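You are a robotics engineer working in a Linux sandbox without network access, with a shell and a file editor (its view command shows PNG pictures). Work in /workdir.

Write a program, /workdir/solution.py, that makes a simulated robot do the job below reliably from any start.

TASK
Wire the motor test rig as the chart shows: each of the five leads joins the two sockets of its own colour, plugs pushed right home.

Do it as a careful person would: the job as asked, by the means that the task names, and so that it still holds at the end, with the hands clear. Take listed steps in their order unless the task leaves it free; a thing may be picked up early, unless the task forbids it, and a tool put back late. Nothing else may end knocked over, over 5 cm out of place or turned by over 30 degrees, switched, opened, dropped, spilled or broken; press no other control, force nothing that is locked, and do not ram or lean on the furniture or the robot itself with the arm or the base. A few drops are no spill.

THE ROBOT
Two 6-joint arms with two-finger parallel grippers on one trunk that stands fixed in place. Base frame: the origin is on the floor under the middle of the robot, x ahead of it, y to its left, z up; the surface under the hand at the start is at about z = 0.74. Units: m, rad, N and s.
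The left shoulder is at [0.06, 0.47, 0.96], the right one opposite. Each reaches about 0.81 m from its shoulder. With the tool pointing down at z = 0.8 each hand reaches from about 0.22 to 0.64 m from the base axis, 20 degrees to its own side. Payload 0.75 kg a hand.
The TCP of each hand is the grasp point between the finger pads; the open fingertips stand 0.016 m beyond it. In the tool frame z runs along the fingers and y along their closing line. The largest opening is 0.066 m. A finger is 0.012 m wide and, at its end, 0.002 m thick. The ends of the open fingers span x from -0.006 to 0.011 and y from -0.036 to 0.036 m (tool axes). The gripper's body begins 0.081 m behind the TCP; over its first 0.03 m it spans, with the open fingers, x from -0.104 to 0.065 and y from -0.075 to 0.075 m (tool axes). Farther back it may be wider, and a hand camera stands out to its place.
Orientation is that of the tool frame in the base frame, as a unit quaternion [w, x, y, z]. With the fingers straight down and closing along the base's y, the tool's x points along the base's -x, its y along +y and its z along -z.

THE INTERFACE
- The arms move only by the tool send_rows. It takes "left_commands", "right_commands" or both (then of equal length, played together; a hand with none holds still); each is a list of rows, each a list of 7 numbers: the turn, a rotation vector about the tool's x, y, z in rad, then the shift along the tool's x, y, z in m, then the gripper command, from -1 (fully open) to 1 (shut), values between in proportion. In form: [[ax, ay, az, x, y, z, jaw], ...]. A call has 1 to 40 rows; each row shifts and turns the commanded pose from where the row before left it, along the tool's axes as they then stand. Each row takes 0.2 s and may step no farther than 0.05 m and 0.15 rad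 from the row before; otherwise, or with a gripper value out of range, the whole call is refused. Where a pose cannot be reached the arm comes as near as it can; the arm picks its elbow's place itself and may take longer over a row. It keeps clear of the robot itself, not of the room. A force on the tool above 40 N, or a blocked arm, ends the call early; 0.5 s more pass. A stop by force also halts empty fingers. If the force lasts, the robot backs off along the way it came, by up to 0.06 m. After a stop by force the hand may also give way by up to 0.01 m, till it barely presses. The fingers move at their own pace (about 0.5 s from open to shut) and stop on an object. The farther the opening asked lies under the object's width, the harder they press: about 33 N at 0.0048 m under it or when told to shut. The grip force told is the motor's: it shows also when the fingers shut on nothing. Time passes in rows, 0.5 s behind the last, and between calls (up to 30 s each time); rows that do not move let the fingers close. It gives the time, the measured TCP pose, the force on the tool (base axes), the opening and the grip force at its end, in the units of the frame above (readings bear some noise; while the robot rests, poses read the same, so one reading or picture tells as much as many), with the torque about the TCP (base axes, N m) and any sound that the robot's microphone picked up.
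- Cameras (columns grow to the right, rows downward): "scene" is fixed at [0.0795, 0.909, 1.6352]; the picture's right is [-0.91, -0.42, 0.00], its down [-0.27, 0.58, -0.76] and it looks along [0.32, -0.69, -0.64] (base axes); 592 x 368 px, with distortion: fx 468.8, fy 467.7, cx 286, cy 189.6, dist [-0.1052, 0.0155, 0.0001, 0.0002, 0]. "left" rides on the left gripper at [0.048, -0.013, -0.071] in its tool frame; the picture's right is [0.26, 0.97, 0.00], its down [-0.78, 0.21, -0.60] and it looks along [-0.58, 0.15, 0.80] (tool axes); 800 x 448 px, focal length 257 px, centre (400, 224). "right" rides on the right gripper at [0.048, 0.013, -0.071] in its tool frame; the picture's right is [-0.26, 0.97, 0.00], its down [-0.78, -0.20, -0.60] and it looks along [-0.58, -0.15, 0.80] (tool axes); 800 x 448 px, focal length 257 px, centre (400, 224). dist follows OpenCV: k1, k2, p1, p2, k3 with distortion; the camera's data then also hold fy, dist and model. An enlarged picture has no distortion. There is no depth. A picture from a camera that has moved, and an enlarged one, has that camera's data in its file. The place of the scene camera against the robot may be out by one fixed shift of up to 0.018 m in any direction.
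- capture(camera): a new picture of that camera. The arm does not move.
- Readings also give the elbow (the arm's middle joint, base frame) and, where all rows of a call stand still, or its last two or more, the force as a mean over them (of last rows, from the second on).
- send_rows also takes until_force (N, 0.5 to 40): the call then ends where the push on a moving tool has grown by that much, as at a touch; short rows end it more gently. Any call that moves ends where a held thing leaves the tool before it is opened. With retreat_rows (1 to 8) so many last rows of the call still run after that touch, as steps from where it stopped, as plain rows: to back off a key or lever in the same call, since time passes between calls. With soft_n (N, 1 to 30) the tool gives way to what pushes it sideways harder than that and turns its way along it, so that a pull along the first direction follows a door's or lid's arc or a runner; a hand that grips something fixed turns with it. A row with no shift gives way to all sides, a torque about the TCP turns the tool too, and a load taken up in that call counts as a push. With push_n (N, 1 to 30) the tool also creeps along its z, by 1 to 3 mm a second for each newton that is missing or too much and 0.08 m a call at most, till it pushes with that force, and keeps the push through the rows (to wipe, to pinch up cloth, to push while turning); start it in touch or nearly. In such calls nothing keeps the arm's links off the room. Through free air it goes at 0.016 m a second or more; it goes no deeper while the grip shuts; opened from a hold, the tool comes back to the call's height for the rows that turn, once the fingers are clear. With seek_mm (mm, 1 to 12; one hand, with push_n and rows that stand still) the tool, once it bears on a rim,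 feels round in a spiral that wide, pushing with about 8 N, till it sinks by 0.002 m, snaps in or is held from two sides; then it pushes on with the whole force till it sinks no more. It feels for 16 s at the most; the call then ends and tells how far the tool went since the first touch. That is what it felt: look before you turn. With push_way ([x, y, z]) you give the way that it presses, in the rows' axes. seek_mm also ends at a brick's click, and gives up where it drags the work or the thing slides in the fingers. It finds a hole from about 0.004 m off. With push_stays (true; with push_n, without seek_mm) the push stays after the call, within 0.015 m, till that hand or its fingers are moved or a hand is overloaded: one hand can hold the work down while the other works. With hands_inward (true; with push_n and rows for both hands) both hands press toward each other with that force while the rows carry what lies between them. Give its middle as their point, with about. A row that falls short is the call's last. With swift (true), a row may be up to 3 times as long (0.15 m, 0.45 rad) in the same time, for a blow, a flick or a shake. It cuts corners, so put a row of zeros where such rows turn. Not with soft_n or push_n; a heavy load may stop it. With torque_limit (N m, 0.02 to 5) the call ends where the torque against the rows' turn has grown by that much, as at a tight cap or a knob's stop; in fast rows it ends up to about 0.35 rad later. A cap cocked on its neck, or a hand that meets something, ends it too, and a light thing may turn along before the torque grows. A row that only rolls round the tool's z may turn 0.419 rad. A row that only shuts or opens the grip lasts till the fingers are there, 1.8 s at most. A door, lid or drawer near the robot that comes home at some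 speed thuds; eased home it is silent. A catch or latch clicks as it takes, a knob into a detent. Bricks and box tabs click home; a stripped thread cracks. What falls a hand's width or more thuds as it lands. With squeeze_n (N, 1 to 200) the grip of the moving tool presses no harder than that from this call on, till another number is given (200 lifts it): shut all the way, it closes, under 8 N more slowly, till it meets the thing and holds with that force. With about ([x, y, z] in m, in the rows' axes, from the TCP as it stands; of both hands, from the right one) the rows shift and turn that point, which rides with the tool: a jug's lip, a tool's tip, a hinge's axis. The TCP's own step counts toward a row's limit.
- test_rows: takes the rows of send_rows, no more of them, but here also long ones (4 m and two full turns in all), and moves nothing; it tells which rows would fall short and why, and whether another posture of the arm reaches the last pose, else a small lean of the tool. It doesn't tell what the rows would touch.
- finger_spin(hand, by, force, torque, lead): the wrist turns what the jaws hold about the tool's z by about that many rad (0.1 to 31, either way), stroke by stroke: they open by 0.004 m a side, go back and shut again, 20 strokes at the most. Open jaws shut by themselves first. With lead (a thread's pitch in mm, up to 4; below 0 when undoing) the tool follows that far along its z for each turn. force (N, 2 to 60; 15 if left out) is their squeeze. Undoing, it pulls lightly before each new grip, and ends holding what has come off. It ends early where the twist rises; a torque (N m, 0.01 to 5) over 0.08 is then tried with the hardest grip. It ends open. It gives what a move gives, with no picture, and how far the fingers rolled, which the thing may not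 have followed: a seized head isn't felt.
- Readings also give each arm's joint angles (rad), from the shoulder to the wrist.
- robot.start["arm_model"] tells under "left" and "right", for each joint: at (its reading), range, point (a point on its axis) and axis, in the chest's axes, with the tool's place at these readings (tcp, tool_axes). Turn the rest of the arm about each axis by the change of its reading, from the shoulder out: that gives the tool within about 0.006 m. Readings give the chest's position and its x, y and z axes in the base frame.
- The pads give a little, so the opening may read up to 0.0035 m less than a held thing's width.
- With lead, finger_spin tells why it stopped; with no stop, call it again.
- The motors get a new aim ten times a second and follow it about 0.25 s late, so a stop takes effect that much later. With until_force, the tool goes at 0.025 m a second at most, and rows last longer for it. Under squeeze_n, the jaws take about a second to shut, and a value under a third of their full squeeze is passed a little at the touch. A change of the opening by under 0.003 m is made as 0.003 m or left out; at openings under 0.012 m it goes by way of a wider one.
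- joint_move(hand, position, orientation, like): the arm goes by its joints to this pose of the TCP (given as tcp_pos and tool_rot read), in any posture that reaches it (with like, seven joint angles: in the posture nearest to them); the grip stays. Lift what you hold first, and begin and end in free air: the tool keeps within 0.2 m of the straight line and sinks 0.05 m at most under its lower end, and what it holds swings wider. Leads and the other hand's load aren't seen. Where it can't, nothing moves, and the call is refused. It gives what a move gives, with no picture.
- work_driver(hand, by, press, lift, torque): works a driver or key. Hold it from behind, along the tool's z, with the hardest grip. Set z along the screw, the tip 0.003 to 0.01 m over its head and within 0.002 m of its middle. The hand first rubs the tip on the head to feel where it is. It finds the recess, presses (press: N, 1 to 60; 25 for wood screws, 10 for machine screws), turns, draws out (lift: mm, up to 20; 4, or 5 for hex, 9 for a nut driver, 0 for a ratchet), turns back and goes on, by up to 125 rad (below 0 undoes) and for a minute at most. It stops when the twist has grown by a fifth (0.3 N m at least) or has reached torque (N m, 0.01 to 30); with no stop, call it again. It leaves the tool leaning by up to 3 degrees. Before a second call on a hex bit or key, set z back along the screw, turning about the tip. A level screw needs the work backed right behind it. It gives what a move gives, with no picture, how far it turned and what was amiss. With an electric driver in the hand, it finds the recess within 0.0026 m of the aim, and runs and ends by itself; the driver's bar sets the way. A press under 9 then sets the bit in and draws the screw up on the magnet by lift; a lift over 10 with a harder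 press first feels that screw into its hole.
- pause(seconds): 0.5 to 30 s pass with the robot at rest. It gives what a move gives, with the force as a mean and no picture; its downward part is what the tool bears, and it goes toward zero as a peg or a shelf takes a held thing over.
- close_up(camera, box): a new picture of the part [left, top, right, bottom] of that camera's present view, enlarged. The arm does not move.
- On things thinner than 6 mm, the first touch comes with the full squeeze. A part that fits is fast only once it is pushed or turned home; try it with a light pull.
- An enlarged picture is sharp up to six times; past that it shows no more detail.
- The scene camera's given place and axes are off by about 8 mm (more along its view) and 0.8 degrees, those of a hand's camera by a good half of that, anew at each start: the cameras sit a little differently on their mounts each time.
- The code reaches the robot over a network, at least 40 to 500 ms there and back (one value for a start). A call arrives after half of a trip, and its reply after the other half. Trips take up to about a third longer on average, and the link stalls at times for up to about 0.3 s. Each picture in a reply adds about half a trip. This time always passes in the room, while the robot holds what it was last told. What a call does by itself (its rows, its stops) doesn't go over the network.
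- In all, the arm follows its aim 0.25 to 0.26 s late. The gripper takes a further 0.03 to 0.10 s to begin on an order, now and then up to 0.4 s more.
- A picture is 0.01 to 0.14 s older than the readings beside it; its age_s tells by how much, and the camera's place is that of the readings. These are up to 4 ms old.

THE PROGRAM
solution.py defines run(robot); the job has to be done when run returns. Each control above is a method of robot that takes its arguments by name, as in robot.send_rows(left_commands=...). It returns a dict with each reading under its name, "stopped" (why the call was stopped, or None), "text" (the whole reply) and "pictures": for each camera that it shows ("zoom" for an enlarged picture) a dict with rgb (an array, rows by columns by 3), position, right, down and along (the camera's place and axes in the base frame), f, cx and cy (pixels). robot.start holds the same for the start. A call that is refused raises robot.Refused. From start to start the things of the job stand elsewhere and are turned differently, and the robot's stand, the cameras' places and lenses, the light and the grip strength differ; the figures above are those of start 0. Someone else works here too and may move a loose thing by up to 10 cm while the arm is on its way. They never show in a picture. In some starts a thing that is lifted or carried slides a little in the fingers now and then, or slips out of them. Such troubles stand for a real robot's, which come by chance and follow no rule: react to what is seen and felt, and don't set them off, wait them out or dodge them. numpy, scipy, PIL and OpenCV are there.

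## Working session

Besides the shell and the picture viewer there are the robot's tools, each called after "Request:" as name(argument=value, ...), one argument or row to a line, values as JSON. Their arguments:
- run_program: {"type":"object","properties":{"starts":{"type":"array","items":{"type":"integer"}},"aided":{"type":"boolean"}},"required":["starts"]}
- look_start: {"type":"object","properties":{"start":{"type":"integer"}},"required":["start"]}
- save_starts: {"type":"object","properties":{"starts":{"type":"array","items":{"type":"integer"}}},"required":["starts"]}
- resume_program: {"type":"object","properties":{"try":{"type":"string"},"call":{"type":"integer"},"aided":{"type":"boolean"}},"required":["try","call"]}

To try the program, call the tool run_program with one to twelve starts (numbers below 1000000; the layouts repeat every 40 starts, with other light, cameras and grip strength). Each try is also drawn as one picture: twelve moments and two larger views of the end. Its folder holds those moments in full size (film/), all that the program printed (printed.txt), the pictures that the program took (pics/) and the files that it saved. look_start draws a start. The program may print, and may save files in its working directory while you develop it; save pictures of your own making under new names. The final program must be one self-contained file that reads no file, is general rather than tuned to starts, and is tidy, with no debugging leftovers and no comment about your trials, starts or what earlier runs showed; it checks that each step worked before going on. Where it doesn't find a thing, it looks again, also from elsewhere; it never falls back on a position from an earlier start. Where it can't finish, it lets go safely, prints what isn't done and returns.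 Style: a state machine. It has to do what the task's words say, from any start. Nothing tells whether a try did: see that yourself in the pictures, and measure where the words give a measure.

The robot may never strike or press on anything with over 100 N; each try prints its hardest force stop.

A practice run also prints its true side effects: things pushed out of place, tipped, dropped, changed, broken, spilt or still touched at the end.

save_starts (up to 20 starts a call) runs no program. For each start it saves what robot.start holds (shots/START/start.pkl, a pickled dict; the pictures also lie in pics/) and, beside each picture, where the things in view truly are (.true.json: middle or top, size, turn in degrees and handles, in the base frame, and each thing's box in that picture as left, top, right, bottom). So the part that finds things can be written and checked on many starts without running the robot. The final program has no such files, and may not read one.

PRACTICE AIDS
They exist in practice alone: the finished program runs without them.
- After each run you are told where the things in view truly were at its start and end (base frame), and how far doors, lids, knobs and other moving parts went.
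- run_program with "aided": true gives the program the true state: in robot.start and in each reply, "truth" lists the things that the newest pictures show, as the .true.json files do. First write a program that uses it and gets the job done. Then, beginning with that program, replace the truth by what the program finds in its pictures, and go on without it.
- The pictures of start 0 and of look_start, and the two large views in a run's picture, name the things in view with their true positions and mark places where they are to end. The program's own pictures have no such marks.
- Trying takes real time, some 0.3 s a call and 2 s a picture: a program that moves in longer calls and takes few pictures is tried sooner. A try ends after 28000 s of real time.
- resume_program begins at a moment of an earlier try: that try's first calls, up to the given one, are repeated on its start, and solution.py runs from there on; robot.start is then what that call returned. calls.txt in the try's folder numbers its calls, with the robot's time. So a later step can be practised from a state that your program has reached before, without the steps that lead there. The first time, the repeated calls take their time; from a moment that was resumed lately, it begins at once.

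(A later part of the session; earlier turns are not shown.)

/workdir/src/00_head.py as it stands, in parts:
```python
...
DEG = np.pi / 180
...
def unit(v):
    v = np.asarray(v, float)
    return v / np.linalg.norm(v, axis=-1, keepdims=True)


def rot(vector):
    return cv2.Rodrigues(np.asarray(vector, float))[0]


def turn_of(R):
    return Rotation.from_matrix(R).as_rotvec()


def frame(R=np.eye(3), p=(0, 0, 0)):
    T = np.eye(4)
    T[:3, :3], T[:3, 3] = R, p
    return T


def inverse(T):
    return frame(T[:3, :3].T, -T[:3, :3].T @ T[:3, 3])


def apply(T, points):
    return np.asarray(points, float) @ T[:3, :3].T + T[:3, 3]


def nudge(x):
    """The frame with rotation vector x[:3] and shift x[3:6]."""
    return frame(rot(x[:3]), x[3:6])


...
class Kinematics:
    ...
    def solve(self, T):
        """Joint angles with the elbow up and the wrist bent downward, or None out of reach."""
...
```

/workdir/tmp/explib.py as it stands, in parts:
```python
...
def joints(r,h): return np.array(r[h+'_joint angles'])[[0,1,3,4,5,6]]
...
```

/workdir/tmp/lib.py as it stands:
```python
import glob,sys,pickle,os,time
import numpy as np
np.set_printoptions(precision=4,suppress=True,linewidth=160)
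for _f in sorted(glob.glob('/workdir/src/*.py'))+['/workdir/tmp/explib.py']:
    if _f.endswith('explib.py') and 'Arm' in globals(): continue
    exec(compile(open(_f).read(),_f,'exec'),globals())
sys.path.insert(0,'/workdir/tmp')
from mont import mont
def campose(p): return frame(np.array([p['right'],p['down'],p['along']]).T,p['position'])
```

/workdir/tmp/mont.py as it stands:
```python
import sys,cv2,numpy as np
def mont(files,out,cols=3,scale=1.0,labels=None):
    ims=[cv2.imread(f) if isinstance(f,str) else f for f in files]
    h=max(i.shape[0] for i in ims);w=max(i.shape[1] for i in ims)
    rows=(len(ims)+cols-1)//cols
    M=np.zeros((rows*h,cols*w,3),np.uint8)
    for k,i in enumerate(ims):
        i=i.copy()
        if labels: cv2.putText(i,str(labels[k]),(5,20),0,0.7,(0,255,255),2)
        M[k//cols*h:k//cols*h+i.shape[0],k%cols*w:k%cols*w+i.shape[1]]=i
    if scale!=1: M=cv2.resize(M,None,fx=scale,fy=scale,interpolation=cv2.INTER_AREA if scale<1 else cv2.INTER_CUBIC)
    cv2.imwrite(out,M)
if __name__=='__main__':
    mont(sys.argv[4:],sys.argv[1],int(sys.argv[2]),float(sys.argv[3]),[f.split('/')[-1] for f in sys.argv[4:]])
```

View /workdir/tmp/a.png

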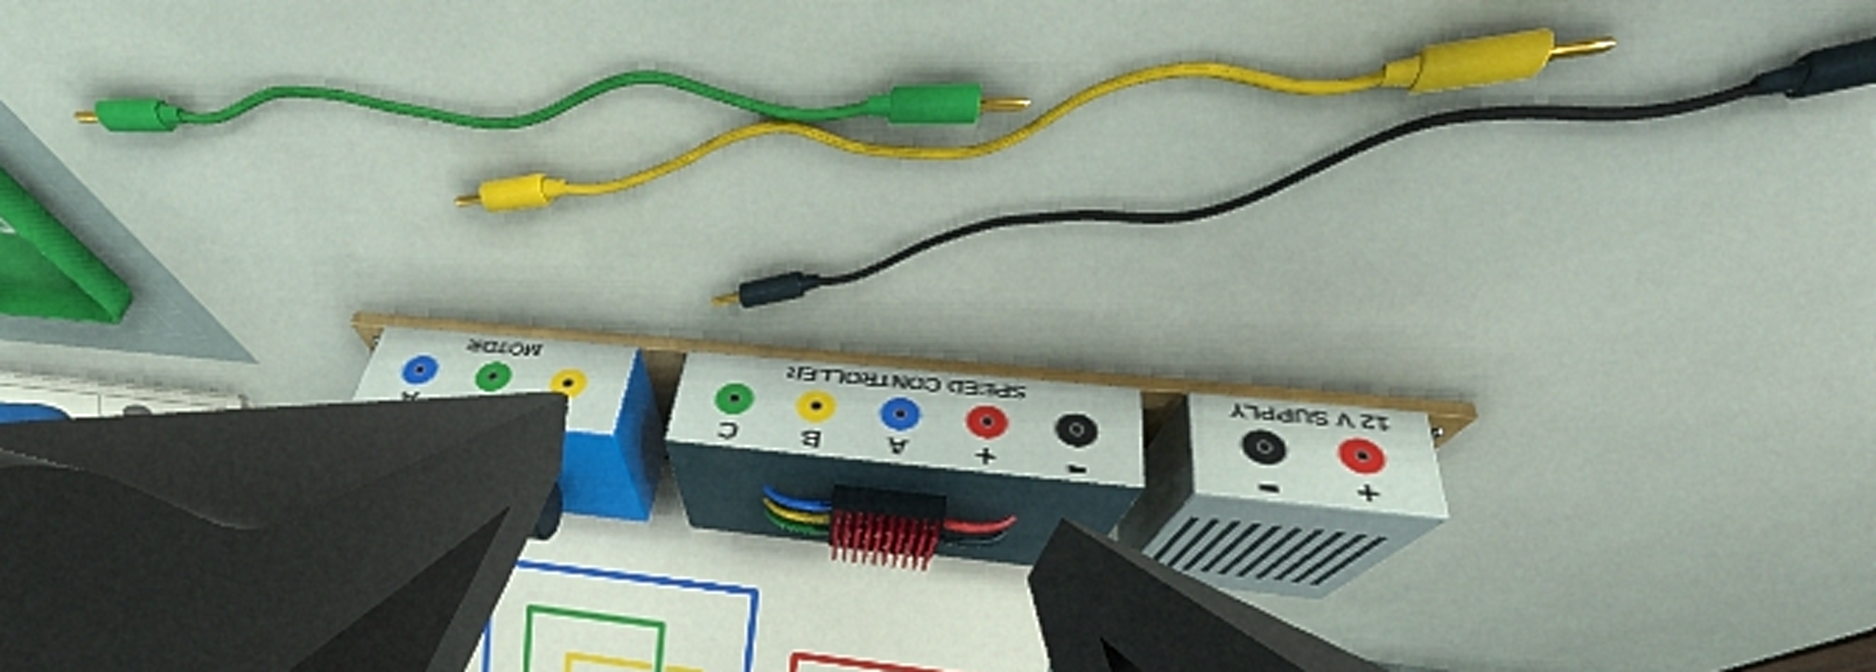

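```bash
cd /workdir; cat > tmp/g2.py <<'E'
exec(open('tmp/lib.py').read())
L=pickle.load(open('runs/005_start0/log.pkl','rb'))
pl=[((0.44,-0.274),(76,118),(181,117)),((0.422,0.063),(1030,103),(868,106)),((0.466,-0.114),(456,201),(564,187)),((0.404,0.218),(1615,43),(1385,74)),((0.508,-0.005),(712,301),(818,281))]
obs={1:dict(zip(range(9,-1,-1),[(279.6,131.6),(305.6,134.2),(332.5,136.5),(391.8,142.0),(420.9,144.7),(451.0,147.3),(482.2,150.1),(514.0,153.2),(580.9,159.3),(615.9,162.5)]))}
def proj(T,p,P):
    c=apply(inverse(T),P); return np.stack([c[...,0]/c[...,2]*p['f']+p['cx'],c[...,1]/c[...,2]*p['f']+p['cy']],-1)
def cast(T,p,uv,z):
    d=T[:3,:3]@np.array([(uv[0]-p['cx'])/p['f'],(uv[1]-p['cy'])/p['f'],1]); return T[:3,3]+d*(z-T[2,3])/d[2]
p=L[1]
z=lambda q:((q[0]+.5)/2.8+130,(q[1]+.5)/2.8)
corn=[(1193,394),(1431,408),(1447,517),(1193,492),(1143,392),(1143,487),(686,352),(667,441),(640,349),(616,432),(383,328)]
def res(x):
    T=campose(p)@nudge(x); r=[]
    for c,a,b in pl:
        A,B=cast(T,p,z(a),0.7455),cast(T,p,z(b),0.7455)
        r+=list((A+B)[:2]/2-c)+[0.3*(np.linalg.norm(A-B)-0.054)]
    return np.r_[np.array(r)/0.0005,x[:3]/0.05,x[3:]/0.01]
s=least_squares(res,np.zeros(6)); print(s.x,res(s.x))
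T=campose(p)@nudge(s.x)
for zz in(0.77,0.775,0.78):
    P=np.array([cast(T,p,np.array(obs[1][k])+.5,zz) for k in range(10)]); print(zz,P[[0,-1]],np.linalg.norm(np.diff(P,axis=0),axis=1))
    u=unit(P[0]-P[-1]); n=np.cross(u,Z); o=P.mean(0)
    for c in corn:
        d=T[:3,:3]@np.array([(z(c)[0]-400)/257,(z(c)[1]-224)/257,1]); Q=T[:3,3]+d*((o-T[:3,3])@n)/(d@n); print(np.round([(Q-P[4])@u,Q[2]],4),end=' ')
    print()
print(cast(T,p,z((1475,420)),0.74),cast(T,p,z((352,322)),0.74),cast(T,p,z((1475,403)),0.74),cast(T,p,z((355,312)),0.74))
E
python3 tmp/g2.py
```

```text
[ 0.0206  0.0492 -0.0535 -0.0065  0.0015  0.0027] [ 0.2108 -0.0868 -0.5629  0.584   0.7895  0.0733 -0.5699  0.435  -0.1252 -0.4421 -0.0653 -0.1617  0.2065 -1.0389 -0.4131  0.4127  0.9832 -1.0706 -0.6479
  0.1491  0.2678]
0.77 [[ 0.5558  0.2785  0.77  ]
 [ 0.5545 -0.1939  0.77  ]] [0.0427 0.0854 0.0425 0.0428 0.0425 0.0422 0.0897 0.0426 0.0419]
[0.1406 0.7422] [0.248  0.7385] [0.2451 0.7988] [0.1377 0.799 ] [0.1171 0.7436] [0.1156 0.799 ] [-0.1156  0.7428] [-0.1139  0.8   ] [-0.1409  0.7434] [-0.1413  0.7976] [-0.2905  0.744 ] 
0.775 [[ 0.5495  0.2738  0.775 ]
 [ 0.5483 -0.1888  0.775 ]] [0.0418 0.0836 0.0416 0.0419 0.0416 0.0414 0.0879 0.0417 0.041 ]
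[0.1377 0.7478] [0.2428 0.7442] [0.24   0.8032] [0.1348 0.8034] [0.1147 0.7491] [0.1132 0.8034] [-0.1132  0.7484] [-0.1115  0.8043] [-0.138   0.7489] [-0.1383  0.802 ] [-0.2844  0.7495] 
0.78 [[ 0.5432  0.269   0.78  ]
 [ 0.542  -0.1836  0.78  ]] [0.0409 0.0818 0.0407 0.041  0.0407 0.0405 0.086  0.0408 0.0401]
[0.1347 0.7533] [0.2376 0.7498] [0.2348 0.8076] [0.132  0.8078] [0.1122 0.7547] [0.1107 0.8078] [-0.1108  0.7539] [-0.1091  0.8087] [-0.135   0.7545] [-0.1354  0.8065] [-0.2783  0.7551] 
[0.5599 0.3349 0.74  ] [ 0.5563 -0.2471  0.74  ] [0.5488 0.3262 0.74  ] [ 0.5482 -0.2401  0.74  ]
```

```bash
cd /workdir; cat > src/10_view.py <<'E'


# ---------------------------------------------------------------- pictures

class View:
    """One picture and its camera. `T` is the camera's frame (right, down, along)."""

    def __init__(self, picture):
        self.rgb = np.asarray(picture["rgb"], np.float32) / 255
        self.height, self.width = self.rgb.shape[:2]
        axes = np.array([picture["right"], picture["down"], picture["along"]], float).T
        self.read = frame(Rotation.from_matrix(axes).as_matrix(), picture["position"])
        self.T = self.read
        self.f = np.array([picture["f"], picture.get("fy", picture["f"])], float)
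        self.centre = np.array([picture["cx"], picture["cy"]], float) - 0.5
        self.dist = picture.get("dist")
        self.free = np.ones((self.height, self.width), np.float32)
        self.channels = {}

    def pixels(self, local):
        """Pixels of points given in the camera's frame."""
        xy = local[..., :2] / np.maximum(local[..., 2:], 1e-3)
        if self.dist is not None:
            r2 = np.minimum((xy ** 2).sum(-1, keepdims=True), 2.0)
            xy = xy * (1 + self.dist[0] * r2 + self.dist[1] * r2 ** 2)
        return xy * self.f + self.centre

    def project(self, points, T=None):
        return self.pixels(apply(inverse(self.T if T is None else T), points))

    def rays(self, uv):
        seen = (np.asarray(uv, float) - self.centre) / self.f
        xy = seen
        for _ in range(8 if self.dist is not None else 0):
            r2 = (xy ** 2).sum(-1, keepdims=True)
            xy = seen / (1 + self.dist[0] * r2 + self.dist[1] * r2 ** 2)
        return np.concatenate([xy, np.ones_like(xy[..., :1])], -1) @ self.T[:3, :3].T

    def cast(self, uv, height):
        d = self.rays(uv)
        return self.T[:3, 3] + d * (height - self.T[2, 3]) / d[..., 2:]

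    def scale(self, point):
        """Pixels per metre at a point."""
        return self.f[0] / max(apply(inverse(self.T), point)[2], 1e-3)

    def channel(self, name):
        if name not in self.channels:
            self.channels[name] = cv2.GaussianBlur(colour_channel(self.rgb, name), (0, 0), 0.7)
        return self.channels[name]


def colour_channel(rgb, name):
    """A picture that is bright where the named colour is."""
    r, g, b = np.moveaxis(rgb, -1, 0)
    return np.ascontiguousarray({
        "white": lambda: np.minimum(np.minimum(r, g), b),
        "black": lambda: -np.maximum(np.maximum(r, g), b),
        "red": lambda: r - np.maximum(g, b),
        "green": lambda: g - (r + b) / 2,
        "blue": lambda: b - (r + g) / 2,
        "yellow": lambda: (r + g) / 2 - b,
    }[name]())


def sample(image, uv, outside=0.0):
    uv = np.asarray(uv, np.float32)
    flat = uv.reshape(-1, uv.shape[-2], 2) if uv.ndim > 2 else uv[None]
    out = cv2.remap(image, np.ascontiguousarray(flat), None, cv2.INTER_LINEAR,
                    borderMode=cv2.BORDER_CONSTANT, borderValue=[outside] * 4)
    return out.reshape(uv.shape[:-1] + image.shape[2:])


def find_edges(image, free, uv, normals, reach, least):
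    """Look along each normal for the place where the picture falls most steeply.
    Gives the offsets, which of them were found, and which could be looked for at all."""
    reach = int(np.ceil(max(reach, 2)))
    steps = np.arange(-reach - 2, reach + 3, dtype=np.float32)
    path = uv[:, None] + normals[:, None] * steps[None, :, None]
    profile, usable = sample(image, path), sample(free, path) > 0.99
    fall = (profile[:, :-2] - profile[:, 2:]) * (usable[:, :-2] & usable[:, 2:])
    peak = (fall[:, 1:-1] >= fall[:, :-2]) & (fall[:, 1:-1] > fall[:, 2:]) & usable[:, :-4] & usable[:, 4:]
    nearness = np.exp(-0.7 * (steps[2:-2] / reach) ** 2)
    merit = fall[:, 1:-1] * peak * nearness
    k, n = merit.argmax(1) + 1, np.arange(len(uv))
    a, b, c = fall[n, k - 1], fall[n, k], fall[n, k + 1]
    offsets = steps[k + 1] + np.clip(0.5 * (a - c) / np.minimum(a - 2 * b + c, -1e-6), -0.5, 0.5)
    visible = usable[:, reach:reach + 5].all(1)
    return offsets, visible & (merit.max(1) > 0) & (b > least), visible


def refine(residuals, x, spread, prior=None, rounds=4):
    """Robust Gauss-Newton. `residuals` are in units of their noise; the parameters are
    held to `prior` within `spread`. Gives the parameters and their covariance."""
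    x, spread = np.array(x, float), np.asarray(spread, float)
    prior = np.zeros_like(x) if prior is None else prior
    for _ in range(rounds):
        r = residuals(x)
        J = np.stack([(residuals(x + 1e-5 * e) - r) / 1e-5 for e in np.eye(len(x))], 1)
        w = 1 / (1 + (r / 2) ** 2)
        H = J.T @ (J * w[:, None]) + np.diag(spread ** -2.0)
        x = x - np.linalg.solve(H, J.T @ (w * r) + (x - prior) / spread ** 2)
    return x, np.linalg.inv(H)


def normals_of(uv, ahead):
    """Unit normals to the left of the way from `uv` to `ahead`."""
    d = ahead - uv
    return np.stack([d[:, 1], -d[:, 0]], 1) / np.maximum(np.linalg.norm(d, axis=1, keepdims=True), 1e-9)
E
cat > tmp/g3.py <<'E'
exec(open('tmp/lib.py').read())
L=pickle.load(open('runs/005_start0/log.pkl','rb'))
# rig frame: x into the panel, y left, z up, origin at controller's blue socket
def sy(g): # g: gapL, gapR
    p=0.04
    return np.array([3*p+g[0],2*p+g[0],2*p,p,0,-p,-2*p,-2*p-g[1],-3*p-g[1],-4*p-g[1]])
ang=np.linspace(0,2*np.pi,40,endpoint=False)
def discs(g,rad):
    ys=sy(g); P=np.array([[0,y+rad*np.cos(a),rad*np.sin(a)] for y in ys for a in ang]); N=np.array([[0,np.cos(a),np.sin(a)] for y in ys for a in ang]); return P,N
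RIG=frame(np.eye(3),[0.542,0.06,0.78])
def coarse(v,P,N,R=70):
    im=v.channel('white'); im=im/ (cv2.GaussianBlur(cv2.dilate(im,np.ones((31,31))),(0,0),9)+.05)
    best=(-1,)
    for dr in(-6,-3,0,3,6):
      for dz in(-0.01,0,0.01):
        T=v.T@nudge([0,0,dr*DEG,0,0,dz])
        a=v.project(P-N*0.002,T);b=v.project(P+N*0.002,T); K=np.zeros((v.height+2*R,v.width+2*R),np.float32)
        ok=(a>-R).all(1)&(a<[v.width+R-1,v.height+R-1]).all(1)&(b>-R).all(1)&(b<[v.width+R-1,v.height+R-1]).all(1)
        for q,s in((a,-1),(b,1)): q=np.round(q[ok]+R).astype(int); np.add.at(K,(q[:,1],q[:,0]),s)
        big=cv2.copyMakeBorder(im,2*R,2*R,2*R,2*R,cv2.BORDER_CONSTANT,value=0.5)
        S=cv2.matchTemplate(big,K,cv2.TM_CCORR); _,m,_,l=cv2.minMaxLoc(S)
        if m>best[0]: best=(m,T,np.array(l)-R,a[ok].mean(0))
    _,T,d,c=best; v.T=T
    r0,r1=unit(v.rays(c)),unit(v.rays(c+d)); v.T=frame(rot(np.cross(r1,r0))@T[:3,:3],T[:3,3])
def edges(v,P,N,reach):
    uv=v.project(P); tang=np.cross(X,N); n=normals_of(uv,v.project(P+1e-4*tang)); n*=np.sign(((v.project(P+1e-4*N)-uv)*n).sum(1))[:,None]
    o,ok,_=find_edges(-v.channel('white'),v.free,uv,n,reach,0.06); return uv+n*o[:,None],n,ok
V={}
P,N=discs([0.08,0.084],0.0085); P=apply(RIG,P)
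out=[]
for i,p in enumerate(L):
    if p['tag'] or i in(25,52): continue
    v=View(p); v.i=i; v.h=p['cam']; v.q=joints(p['r'],v.h); v.zoom=p['box'] is not None
    if v.zoom: v.T=V[i-1].T
    else: coarse(v,P,N,30)
    for reach in(10,6,4,3,2,2):
        e,n,ok=edges(v,P,N,reach*(1.5 if v.zoom else 1)); T0=v.T
        x,_=refine(lambda x:((v.project(P[ok],T0@nudge(x))-e[ok])*n[ok]).sum(1)/(reach/4),np.zeros(6),[.05]*3+[.01]*3)
        v.T=T0@nudge(x)
    r=((v.project(P[ok])-e[ok])*n[ok]).sum(1)
    D=inverse(v.read)@v.T
    print(i,v.h,v.zoom,ok.sum(),np.round(np.median(abs(r)),2),np.round(turn_of(D[:3,:3])/DEG,1),np.round(D[:3,3]*1000,1)); V[i]=v
    im=p['rgb'][...,::-1].copy()
    for u in v.project(P): cv2.circle(im,tuple(int(round(a)) for a in u),1,(255,0,255),-1)
    out.append(im[:260])
mont(out,'tmp/a.png',4,0.55,list(V))
for v in V.values(): v.channels={}
pickle.dump({i:v.T for i,v in V.items()},open('tmp/poses.pkl','wb'))
E
python3 tmp/g3.py
```

```text
0 left False 360 0.14 [-2.6  1.5 -2.5] [-13.7 -26.    4.7]
1 left False 397 0.16 [-4.3  2.2 -2.3] [ -8.1 -35.1  -0.2]
2 left False 400 0.17 [-4.3  2.5 -1.1] [-18.  -26.7   4.4]
3 left False 218 0.4 [-4.7  2.2 -4.3] [ -6.1 -15.   -2.4]
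4 left True 128 0.66 [-4.7  2.7 -4. ] [ -8.7 -14.4  -3.4]
5 left False 386 0.38 [-4.   2.8 -2.6] [-12.   -8.7   2.2]
6 left True 152 0.67 [-4.2  0.7 -3.6] [ -4.3 -10.7   5. ]
7 left False 316 0.46 [-4.8  2.5 -2.5] [ -6.4 -13.2  -0.5]
8 left True 111 0.52 [-4.4  1.  -3.4] [ -0.8 -12.6   1.2]
9 left False 200 0.18 [-2.8  1.9 -2.9] [-10.3  -1.7   5.8]
10 left True 172 0.34 [-2.9  2.2 -2.6] [-11.2  -1.2   3.4]
11 left False 172 0.19 [-2.8  2.5 -2. ] [-11.3  -2.6   1.9]
12 left True 152 0.52 [-3.2  1.1 -3. ] [-3.9 -7.8  7.7]
13 left False 160 0.18 [-0.5  2.9 -3.3] [-9.6 -7.7  2.5]
14 left True 147 0.47 [-0.8  3.  -3.3] [-10.   -8.9   3.2]
15 left False 183 0.26 [-5.8 -1.5 -6. ] [ -1.3 -15.6  21.9]
16 left True 162 0.24 [-4.3  0.3 -4.3] [-8.2 -7.5 16.2]
27 right False 321 0.11 [-2.3  1.4 -1.3] [ -1.2 -11.7   7.6]
28 right False 400 0.14 [-3.3  1.9 -1.2] [ -2.2 -18.7   2.8]
29 right False 400 0.12 [-2.8  0.8 -2.7] [  2.8 -12.9   6.5]
30 right False 179 0.34 [-5.1  2.4 -0.1] [ -1.5 -14.9  -3.8]
31 right True 105 0.67 [-5.4  3.   0.2] [ -3.5 -16.4  -2.6]
32 right False 398 0.27 [-3.2  1.6 -1.9] [ 3.5 -6.2  2.1]
33 right True 150 0.57 [-5.2  1.8 -2.5] [  3.  -11.2  -1.8]
34 right False 392 0.44 [-4.5  2.3 -1.5] [ -1.2 -10.8  -2.6]
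35 right True 137 0.73 [-5.   4.6 -0.6] [ -8.6 -14.4   2.4]
36 right False 155 0.12 [-2.4  1.9 -1.1] [-2.6 -7.6  9. ]
37 right True 153 0.32 [-2.7  2.  -1.3] [-2.6 -9.3 10.1]
38 right False 228 0.16 [-2.1  0.5 -2.9] [ 2.5 -2.9  0. ]
39 right True 208 0.37 [-2.5  1.2 -2.7] [-0.1 -7.   4.8]
40 right False 120 0.27 [-3.2  1.2 -0.1] [ -0.3 -10.2   0. ]
41 right True 104 0.46 [-3.5  1.1 -0. ] [  0.2 -11.7   0.9]
42 right False 291 0.47 [-4.5  3.7  1.4] [ -8.5 -18.4  16.6]
43 right True 135 0.77 [-7.3  5.3  2.1] [-11.7 -30.9  25.3]
```

View /workdir/tmp/a.png

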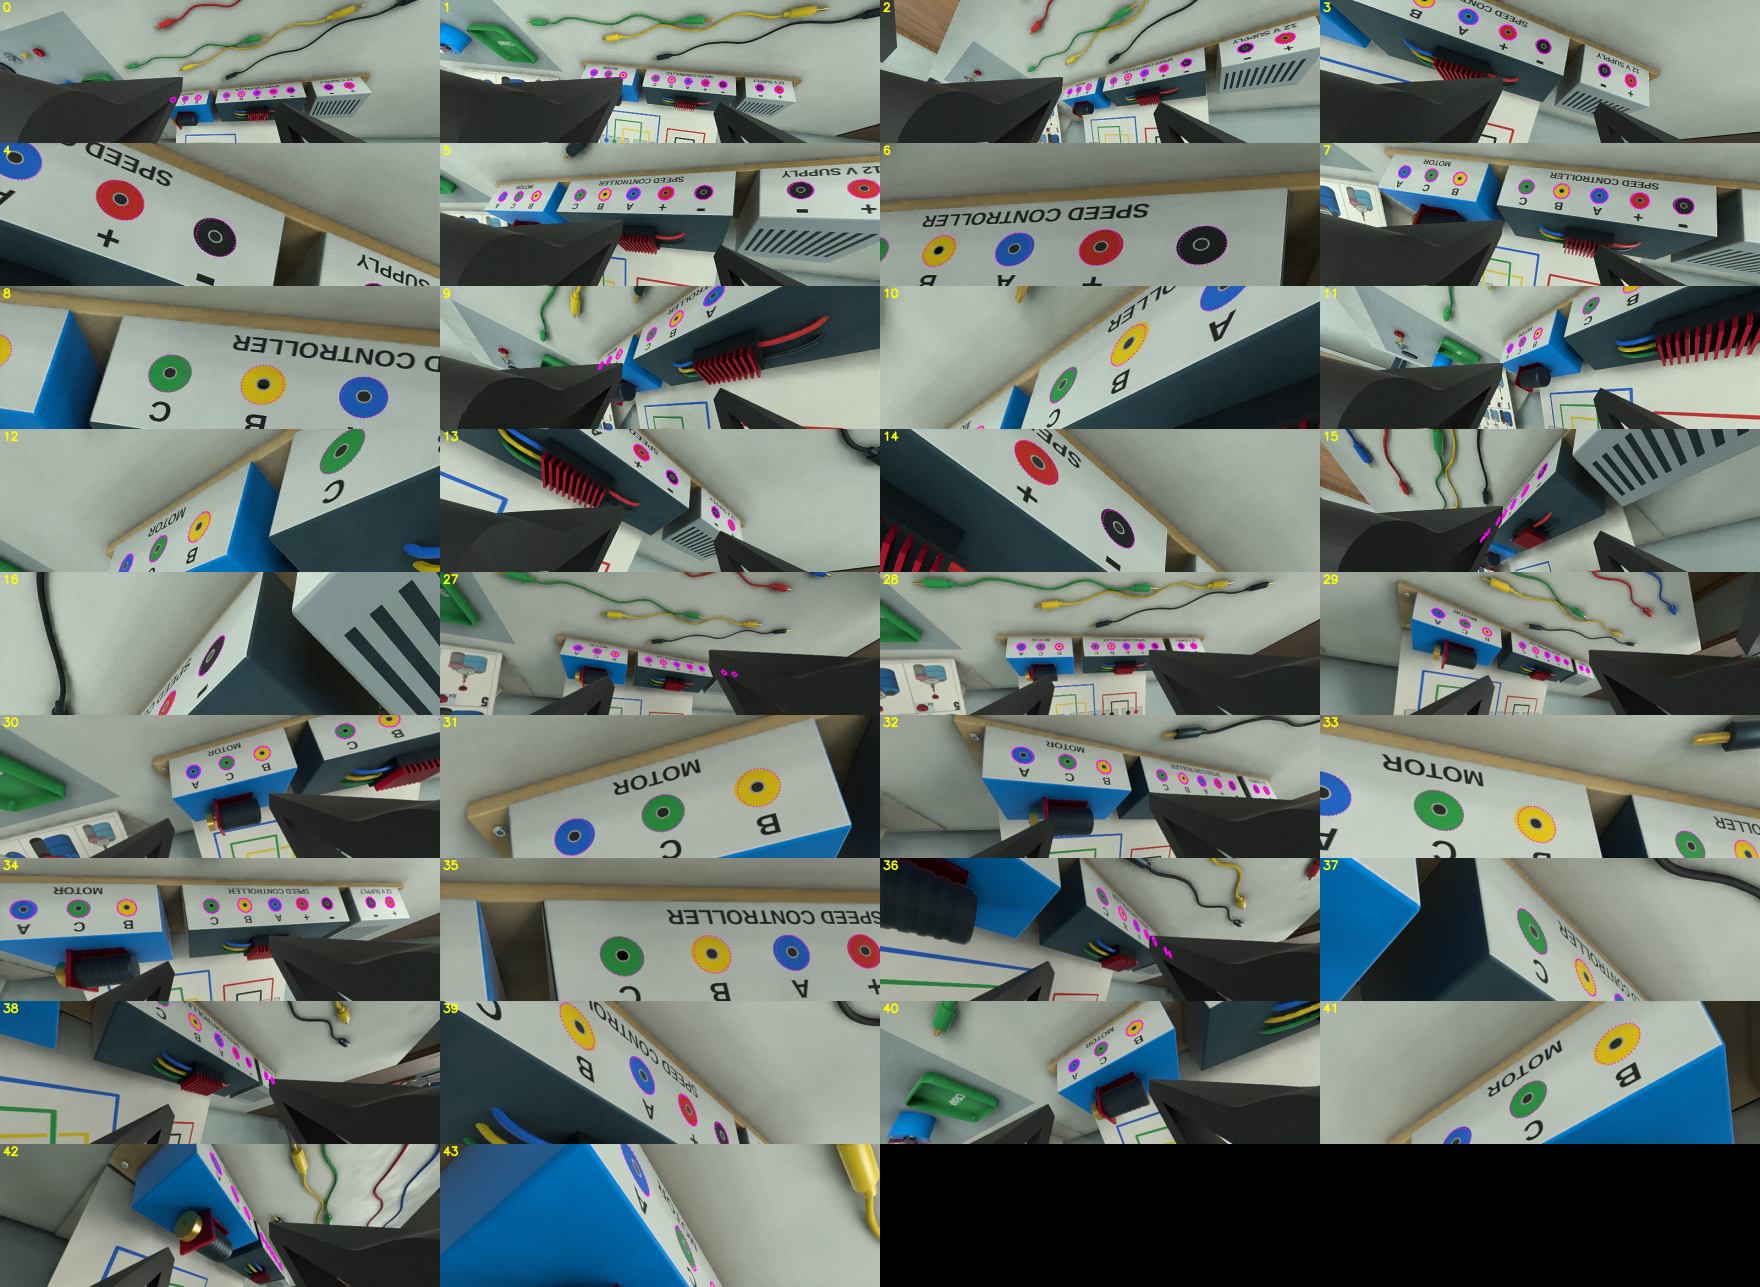

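```bash
cd /workdir; cat > tmp/g4.py <<'E'
exec(open('tmp/lib.py').read())
L=pickle.load(open('runs/005_start0/log.pkl','rb')); PS=pickle.load(open('tmp/poses.pkl','rb'))
RIG=frame(np.eye(3),[0.542,0.06,0.78])
I=[i for i in PS if i not in(15,16,42,43)]
V={i:View(L[i]) for i in I}
G=[i for i in I if L[i]['box'] is None]; grp={i:(i if i in G else i-1) for i in I}
ang=np.linspace(0,2*np.pi,40,endpoint=False)
y0=np.array([.2,.16,.08,.04,0,-.04,-.08,-.164,-.204,-.244])
def model(g):
    ys=y0+np.r_[g[0],g[1],0,g[2],g[3],g[4],0,g[5],g[6],g[7]]
    xs=np.r_[g[10],g[10],0,0,0,0,0,g[11],g[11],g[11]]; zs=np.r_[g[12],g[12],0,0,0,0,0,g[13],g[13],g[13]]
    P=np.array([[x,y+(0.0085+g[8])*np.cos(a),z+(0.0085+g[9])*np.sin(a)] for x,y,z in zip(xs,ys,zs) for a in ang]); return apply(RIG,P)
N=np.array([[0,np.cos(a),np.sin(a)] for y in y0 for a in ang])
def edges(v,P,N,reach):
    uv=v.project(P); tang=np.cross(X,N); n=normals_of(uv,v.project(P+1e-4*tang)); n*=np.sign(((v.project(P+1e-4*N)-uv)*n).sum(1))[:,None]
    o,ok,_=find_edges(-v.channel('white'),v.free,uv,n,reach,0.08); return uv+n*o[:,None],n,ok
x=np.zeros(15+6*len(G))
T=lambda x,i:PS[grp[i]]@nudge(x[15+6*G.index(grp[i]):][:6])
for it in range(4):
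    E={}
    for i in I: V[i].T=T(x,i); E[i]=edges(V[i],model(x),N,5 if it<2 else 2)
    def res(x):
        P=model(x); return np.concatenate([((V[i].project(P[E[i][2]],T(x,i))-E[i][0][E[i][2]])*E[i][1][E[i][2]]).sum(1)/0.2+x[14]*1000 for i in I])
    x,C=refine(res,x,[.01]*15+([.05]*3+[.02]*3)*len(G),rounds=3)
    print(np.round(x[:15]*1000,3),np.median(abs(res(x)))*0.2)
for i in I: V[i].T=T(x,i)
pickle.dump({i:V[i].T for i in I},open('tmp/poses2.pkl','wb'))
ys=np.arange(0.26,-0.31,-0.0002); zs=np.arange(0.04,-0.045,-0.0002)
Pm=apply(RIG,np.stack([0*ys[None]+0*zs[:,None],ys[None]+0*zs[:,None],0*ys[None]+zs[:,None]],-1))
out=[(sample(V[i].rgb,V[i].project(Pm))*255)[...,::-1].astype(np.uint8) for i in(5,7,34,6,8,4,31)]
mont(out,'tmp/a.png',1,0.65)
for i in G:
    D=inverse(V[i].read)@V[i].T; print(i,np.round(turn_of(D[:3,:3])/DEG,1),np.round(D[:3,3]*1000,1))
E
python3 tmp/g4.py
```

```text
[ 0.084  0.18  -0.087 -0.046 -0.021 -0.691 -0.756 -0.828  0.842  0.745  0.011  0.005  0.019  0.011 -1.081] 0.07281546899160525
[ 0.067  0.171 -0.086 -0.038 -0.016 -0.758 -0.844 -0.936  0.86   0.803  0.01   0.01   0.013  0.008 -0.937] 0.0635242177574619
[ 0.064  0.17  -0.085 -0.037 -0.016 -0.764 -0.854 -0.95   0.863  0.811  0.01   0.008  0.014  0.009 -0.943] 0.06556105064976368
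[ 0.069  0.174 -0.086 -0.038 -0.017 -0.764 -0.852 -0.947  0.863  0.812  0.012  0.008  0.011  0.009 -0.943] 0.06579079128070403
0 [ 0.5  1.1 -3.3] [-10.1  -4.9   7.1]
1 [ 0.5  2.6 -3.1] [-8.4 -5.2  7. ]
2 [-0.6  2.2 -3.9] [-10.5  -0.8   9.2]
3 [ 0.9  3.5 -3.2] [-10.8   0.9   5.4]
5 [-0.1  3.1 -3.9] [-10.8   2.6   6.7]
7 [ 0.4  3.4 -3.4] [-7.5  2.2  6.2]
9 [-1.2  2.3 -4.1] [-9.6  4.5  5.8]
11 [-1.1  2.5 -3.9] [-7.8  3.9  5.3]
13 [ 2.   2.8 -2.7] [-10.3   0.8   3.5]
27 [ 0.5  1.3 -0.6] [-1.6  7.1 10.1]
28 [ 0.8  1.4 -0.5] [-0.3  6.6  9.1]
29 [-0.3  0.9 -0.9] [-0.6  3.8  8.7]
30 [ 0.   1.6 -0.7] [1.2 0.8 1.9]
32 [-0.7  1.3 -1. ] [2.6 1.6 3.4]
34 [-0.1  1.5 -0.7] [0.  2.1 2.2]
36 [-0.7  0.4 -1.6] [1.6 1.5 2.8]
38 [-0.7  0.5 -1.5] [0.4 1.8 2.8]
40 [ 0.1  1.6 -0.7] [-1.1  0.8  2.8]
```

View /workdir/tmp/a.png

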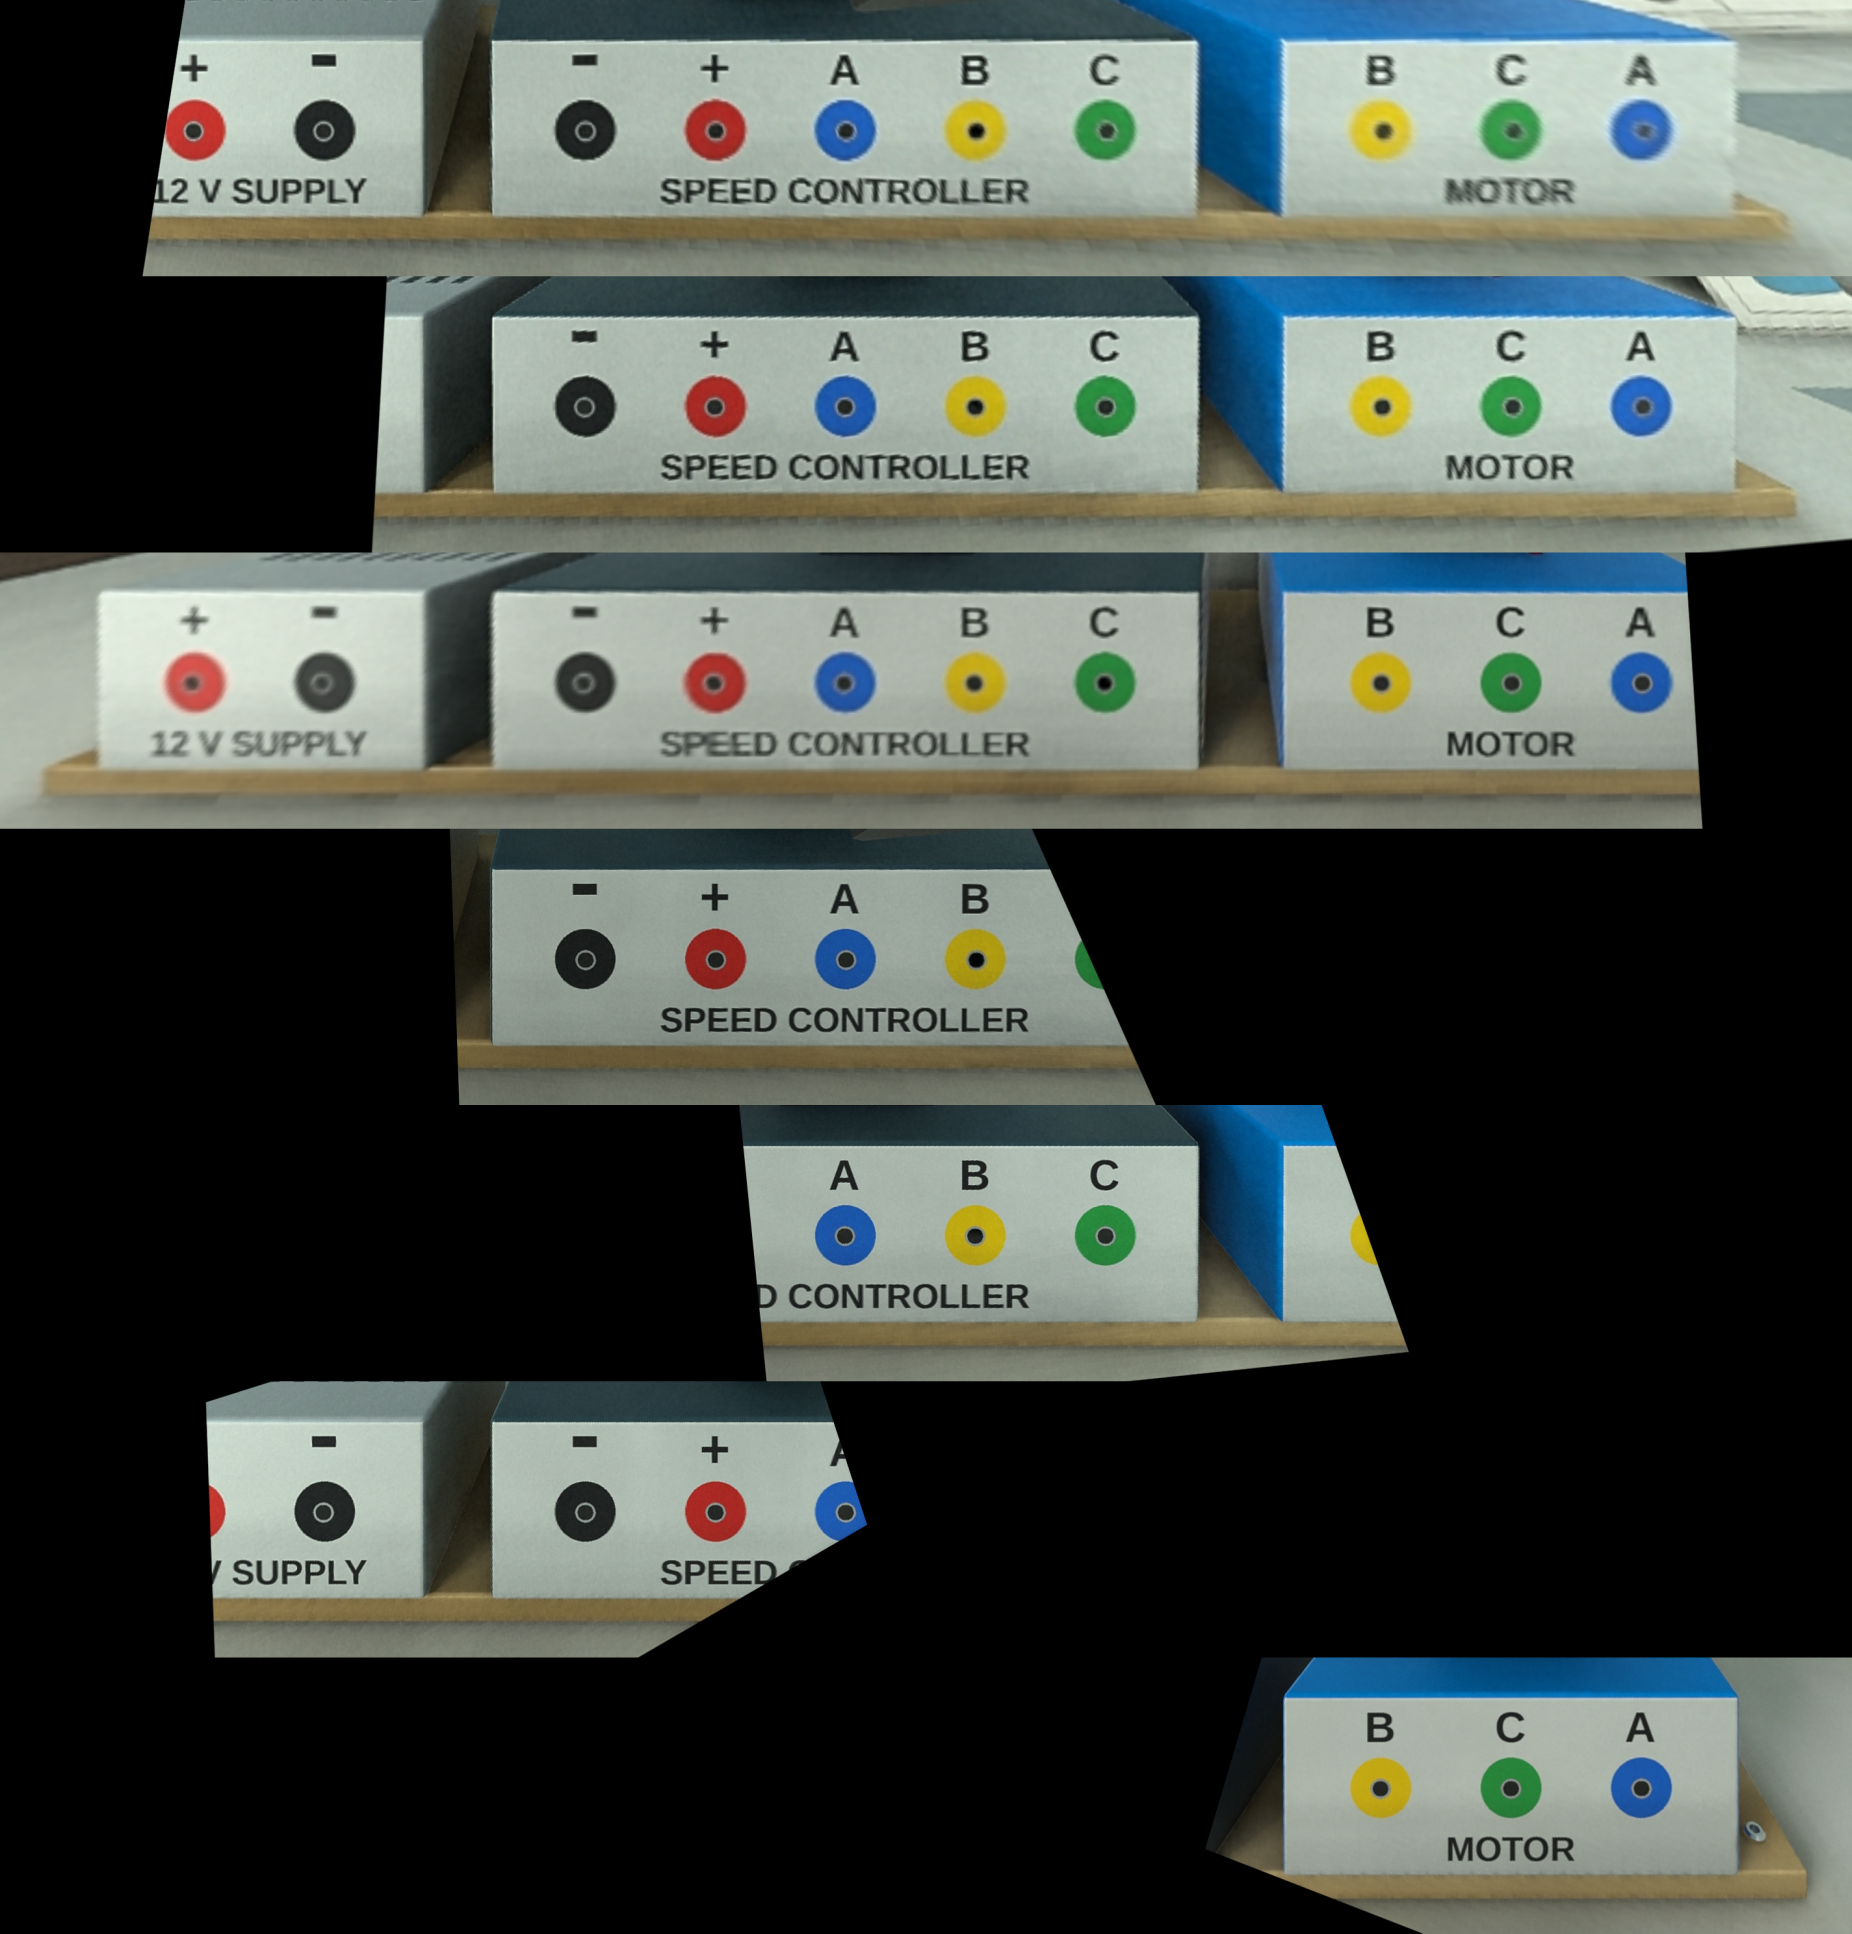

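```bash
cd /workdir; cat > src/30_plug.py <<'E'


# ---------------------------------------------------------------- plugs

# A plug's frame has its origin on the shoulder and x along the pin. Profiles are (x, radius).
BODY = [(-0.030, 0.0047), (-0.029, 0.0055), (-0.001, 0.0055), (0.0, 0.0047)]
TAIL = [(-0.038, 0.0027), (-0.030, 0.0037)]
PIN = [(0.0, 0.0019), (0.0135, 0.0020), (0.016, 0.0008)]
PIN_LENGTH = 0.016
PLUG_RADIUS = 0.0055


def lathe(profile):
    a = np.linspace(0, 2 * np.pi, 48, endpoint=False)
    return np.array([[x, r * np.cos(t), r * np.sin(t)] for x, r in profile for t in a])


PARTS = [lathe(BODY), lathe(TAIL), lathe(PIN)]


def plug_frame(shoulder, heading, pitch=0.0):
    return frame(rot(Z * heading) @ rot(-Y * pitch), shoulder)


def heading_of(T):
    return np.arctan2(T[1, 0], T[0, 0])


def plug_hulls(view, plug):
    """For each part of a plug, its outline in the picture and the model points on it."""
    hulls = []
    for points in PARTS:
        uv = view.project(apply(plug, points)).astype(np.float32)
        k = cv2.convexHull(uv, returnPoints=False, clockwise=False)[:, 0]
        hulls.append((uv[k], points[k]))
    return hulls


def plug_outline(view, plug, spacing):
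    """Points round a plug's outline: in its frame, in the picture, their normals, and their part."""
    hulls, found = plug_hulls(view, plug), []
    for part, (uv, points) in enumerate(hulls):
        uv, points = np.vstack([uv, uv[:1]]), np.vstack([points, points[:1]])
        along = np.r_[0, np.cumsum(np.linalg.norm(np.diff(uv, axis=0), axis=1))]
        s = np.arange(0, along[-1], max(spacing, along[-1] / 150))
        k = np.clip(np.searchsorted(along, s, "right") - 1, 0, len(uv) - 2)
        model = np.stack([np.interp(s, along, c) for c in points.T], 1)
        pixel, normal = view.project(apply(plug, model)), normals_of(uv[k], uv[k + 1])
        keep = np.ones(len(s), bool)
        for other, (hull, _) in enumerate(hulls):
            if other != part:
                keep &= [cv2.pointPolygonTest(hull, tuple(p), False) < 0 for p in pixel + 2 * normal]
        found.append((model[keep], pixel[keep], normal[keep], np.full(keep.sum(), part)))
    return [np.concatenate(column) for column in zip(*found)]


def plug_edges(view, plug, colour, reach):
    """Match a plug's outline to edges within `reach` metres."""
    scale = view.scale(plug[:3, 3])
    model, uv, normal, part = plug_outline(view, plug, max(1.5, 0.001 * scale))
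    offsets, found, visible = np.zeros(len(uv)), np.zeros(len(uv), bool), np.zeros(len(uv), bool)
    for mask, name, least in ((part < 2, colour, 0.04), (part == 2, "yellow", 0.025)):
        if mask.any():
            offsets[mask], found[mask], visible[mask] = find_edges(
                view.channel(name), view.free, uv[mask], normal[mask], reach * scale, least)
    return dict(model=model, target=uv + normal * offsets[:, None], normal=normal, part=part,
                found=found, visible=visible, offsets=offsets, scale=scale)


def edge_misses(view, T, plug, edges):
    k = edges["found"]
    return ((view.project(apply(plug, edges["model"][k]), T) - edges["target"][k]) * edges["normal"][k]).sum(1)
E
cat > tmp/g5.py <<'E'
exec(open('tmp/lib.py').read())
L=pickle.load(open('runs/005_start0/log.pkl','rb'))
out=[]
for i,sh,tip in((26,(625,205),(746,237)),(53,(1112-800,1112-896),(977-800,1165-896))):
    v=View(L[i]); a,b=v.cast(sh,0.7455),v.cast(tip,0.7455); P0=plug_frame(a,np.arctan2(*(b-a)[1::-1])); 
    for reach in(.003,.002,.001,.0005,.0003):
        E=plug_edges(v,P0,'red',reach); E['found']&=E['part']==0
        x,_=refine(lambda x:edge_misses(v,v.T,P0@nudge(x),E)/(reach*E['scale']/4),np.zeros(6),[1e-4,.1,.2,.01,.01,.01]); P0=P0@nudge(x)
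    print(P0[:3,0],P0[:3,3],np.median(abs(E['offsets'][E['found']])),E['scale'])
    # rectify on the plane through the axis facing the camera
    c=apply(inverse(P0),v.T[:3,3]); w=unit(np.cross(X,c))
    xs=np.arange(-0.045,0.02,0.00005); ws=np.arange(-0.008,0.008,0.00005)
    G=xs[None,:,None]*X+ws[:,None,None]*w
    im=(sample(v.rgb,v.project(apply(P0,G)))*255)[...,::-1].astype(np.uint8).copy(); print('cam in plug',c)
    for k in range(-45,20,1): cv2.line(im,((k+45)*20,0),((k+45)*20,25 if k%5==0 else 10),(0,0,0),1)
    m,uv,n,part=plug_outline(v,P0,4)
    for q in m:
        d=q-c; nn=np.cross(X,w); Q=c+d*(-c@nn)/(d@nn); cv2.circle(im,(int((Q[0]+.045)/5e-5),int((Q@w+.008)/5e-5)),1,(255,255,0),-1)
    out.append(im)
mont(out,'tmp/a.png',1,1)
E
python3 tmp/g5.py
```

```text
[-0.0334  0.9991  0.0253] [0.3205 0.2324 0.7508] 0.1383870542049408 8931.313744432271
cam in plug [-0.0285  0.0166  0.1272]
[ 0.0863 -0.9963 -0.0014] [ 0.3593 -0.1351  0.7518] 0.36627107858657837 9140.63209368205
cam in plug [-0.0141 -0.0193  0.1221]
```

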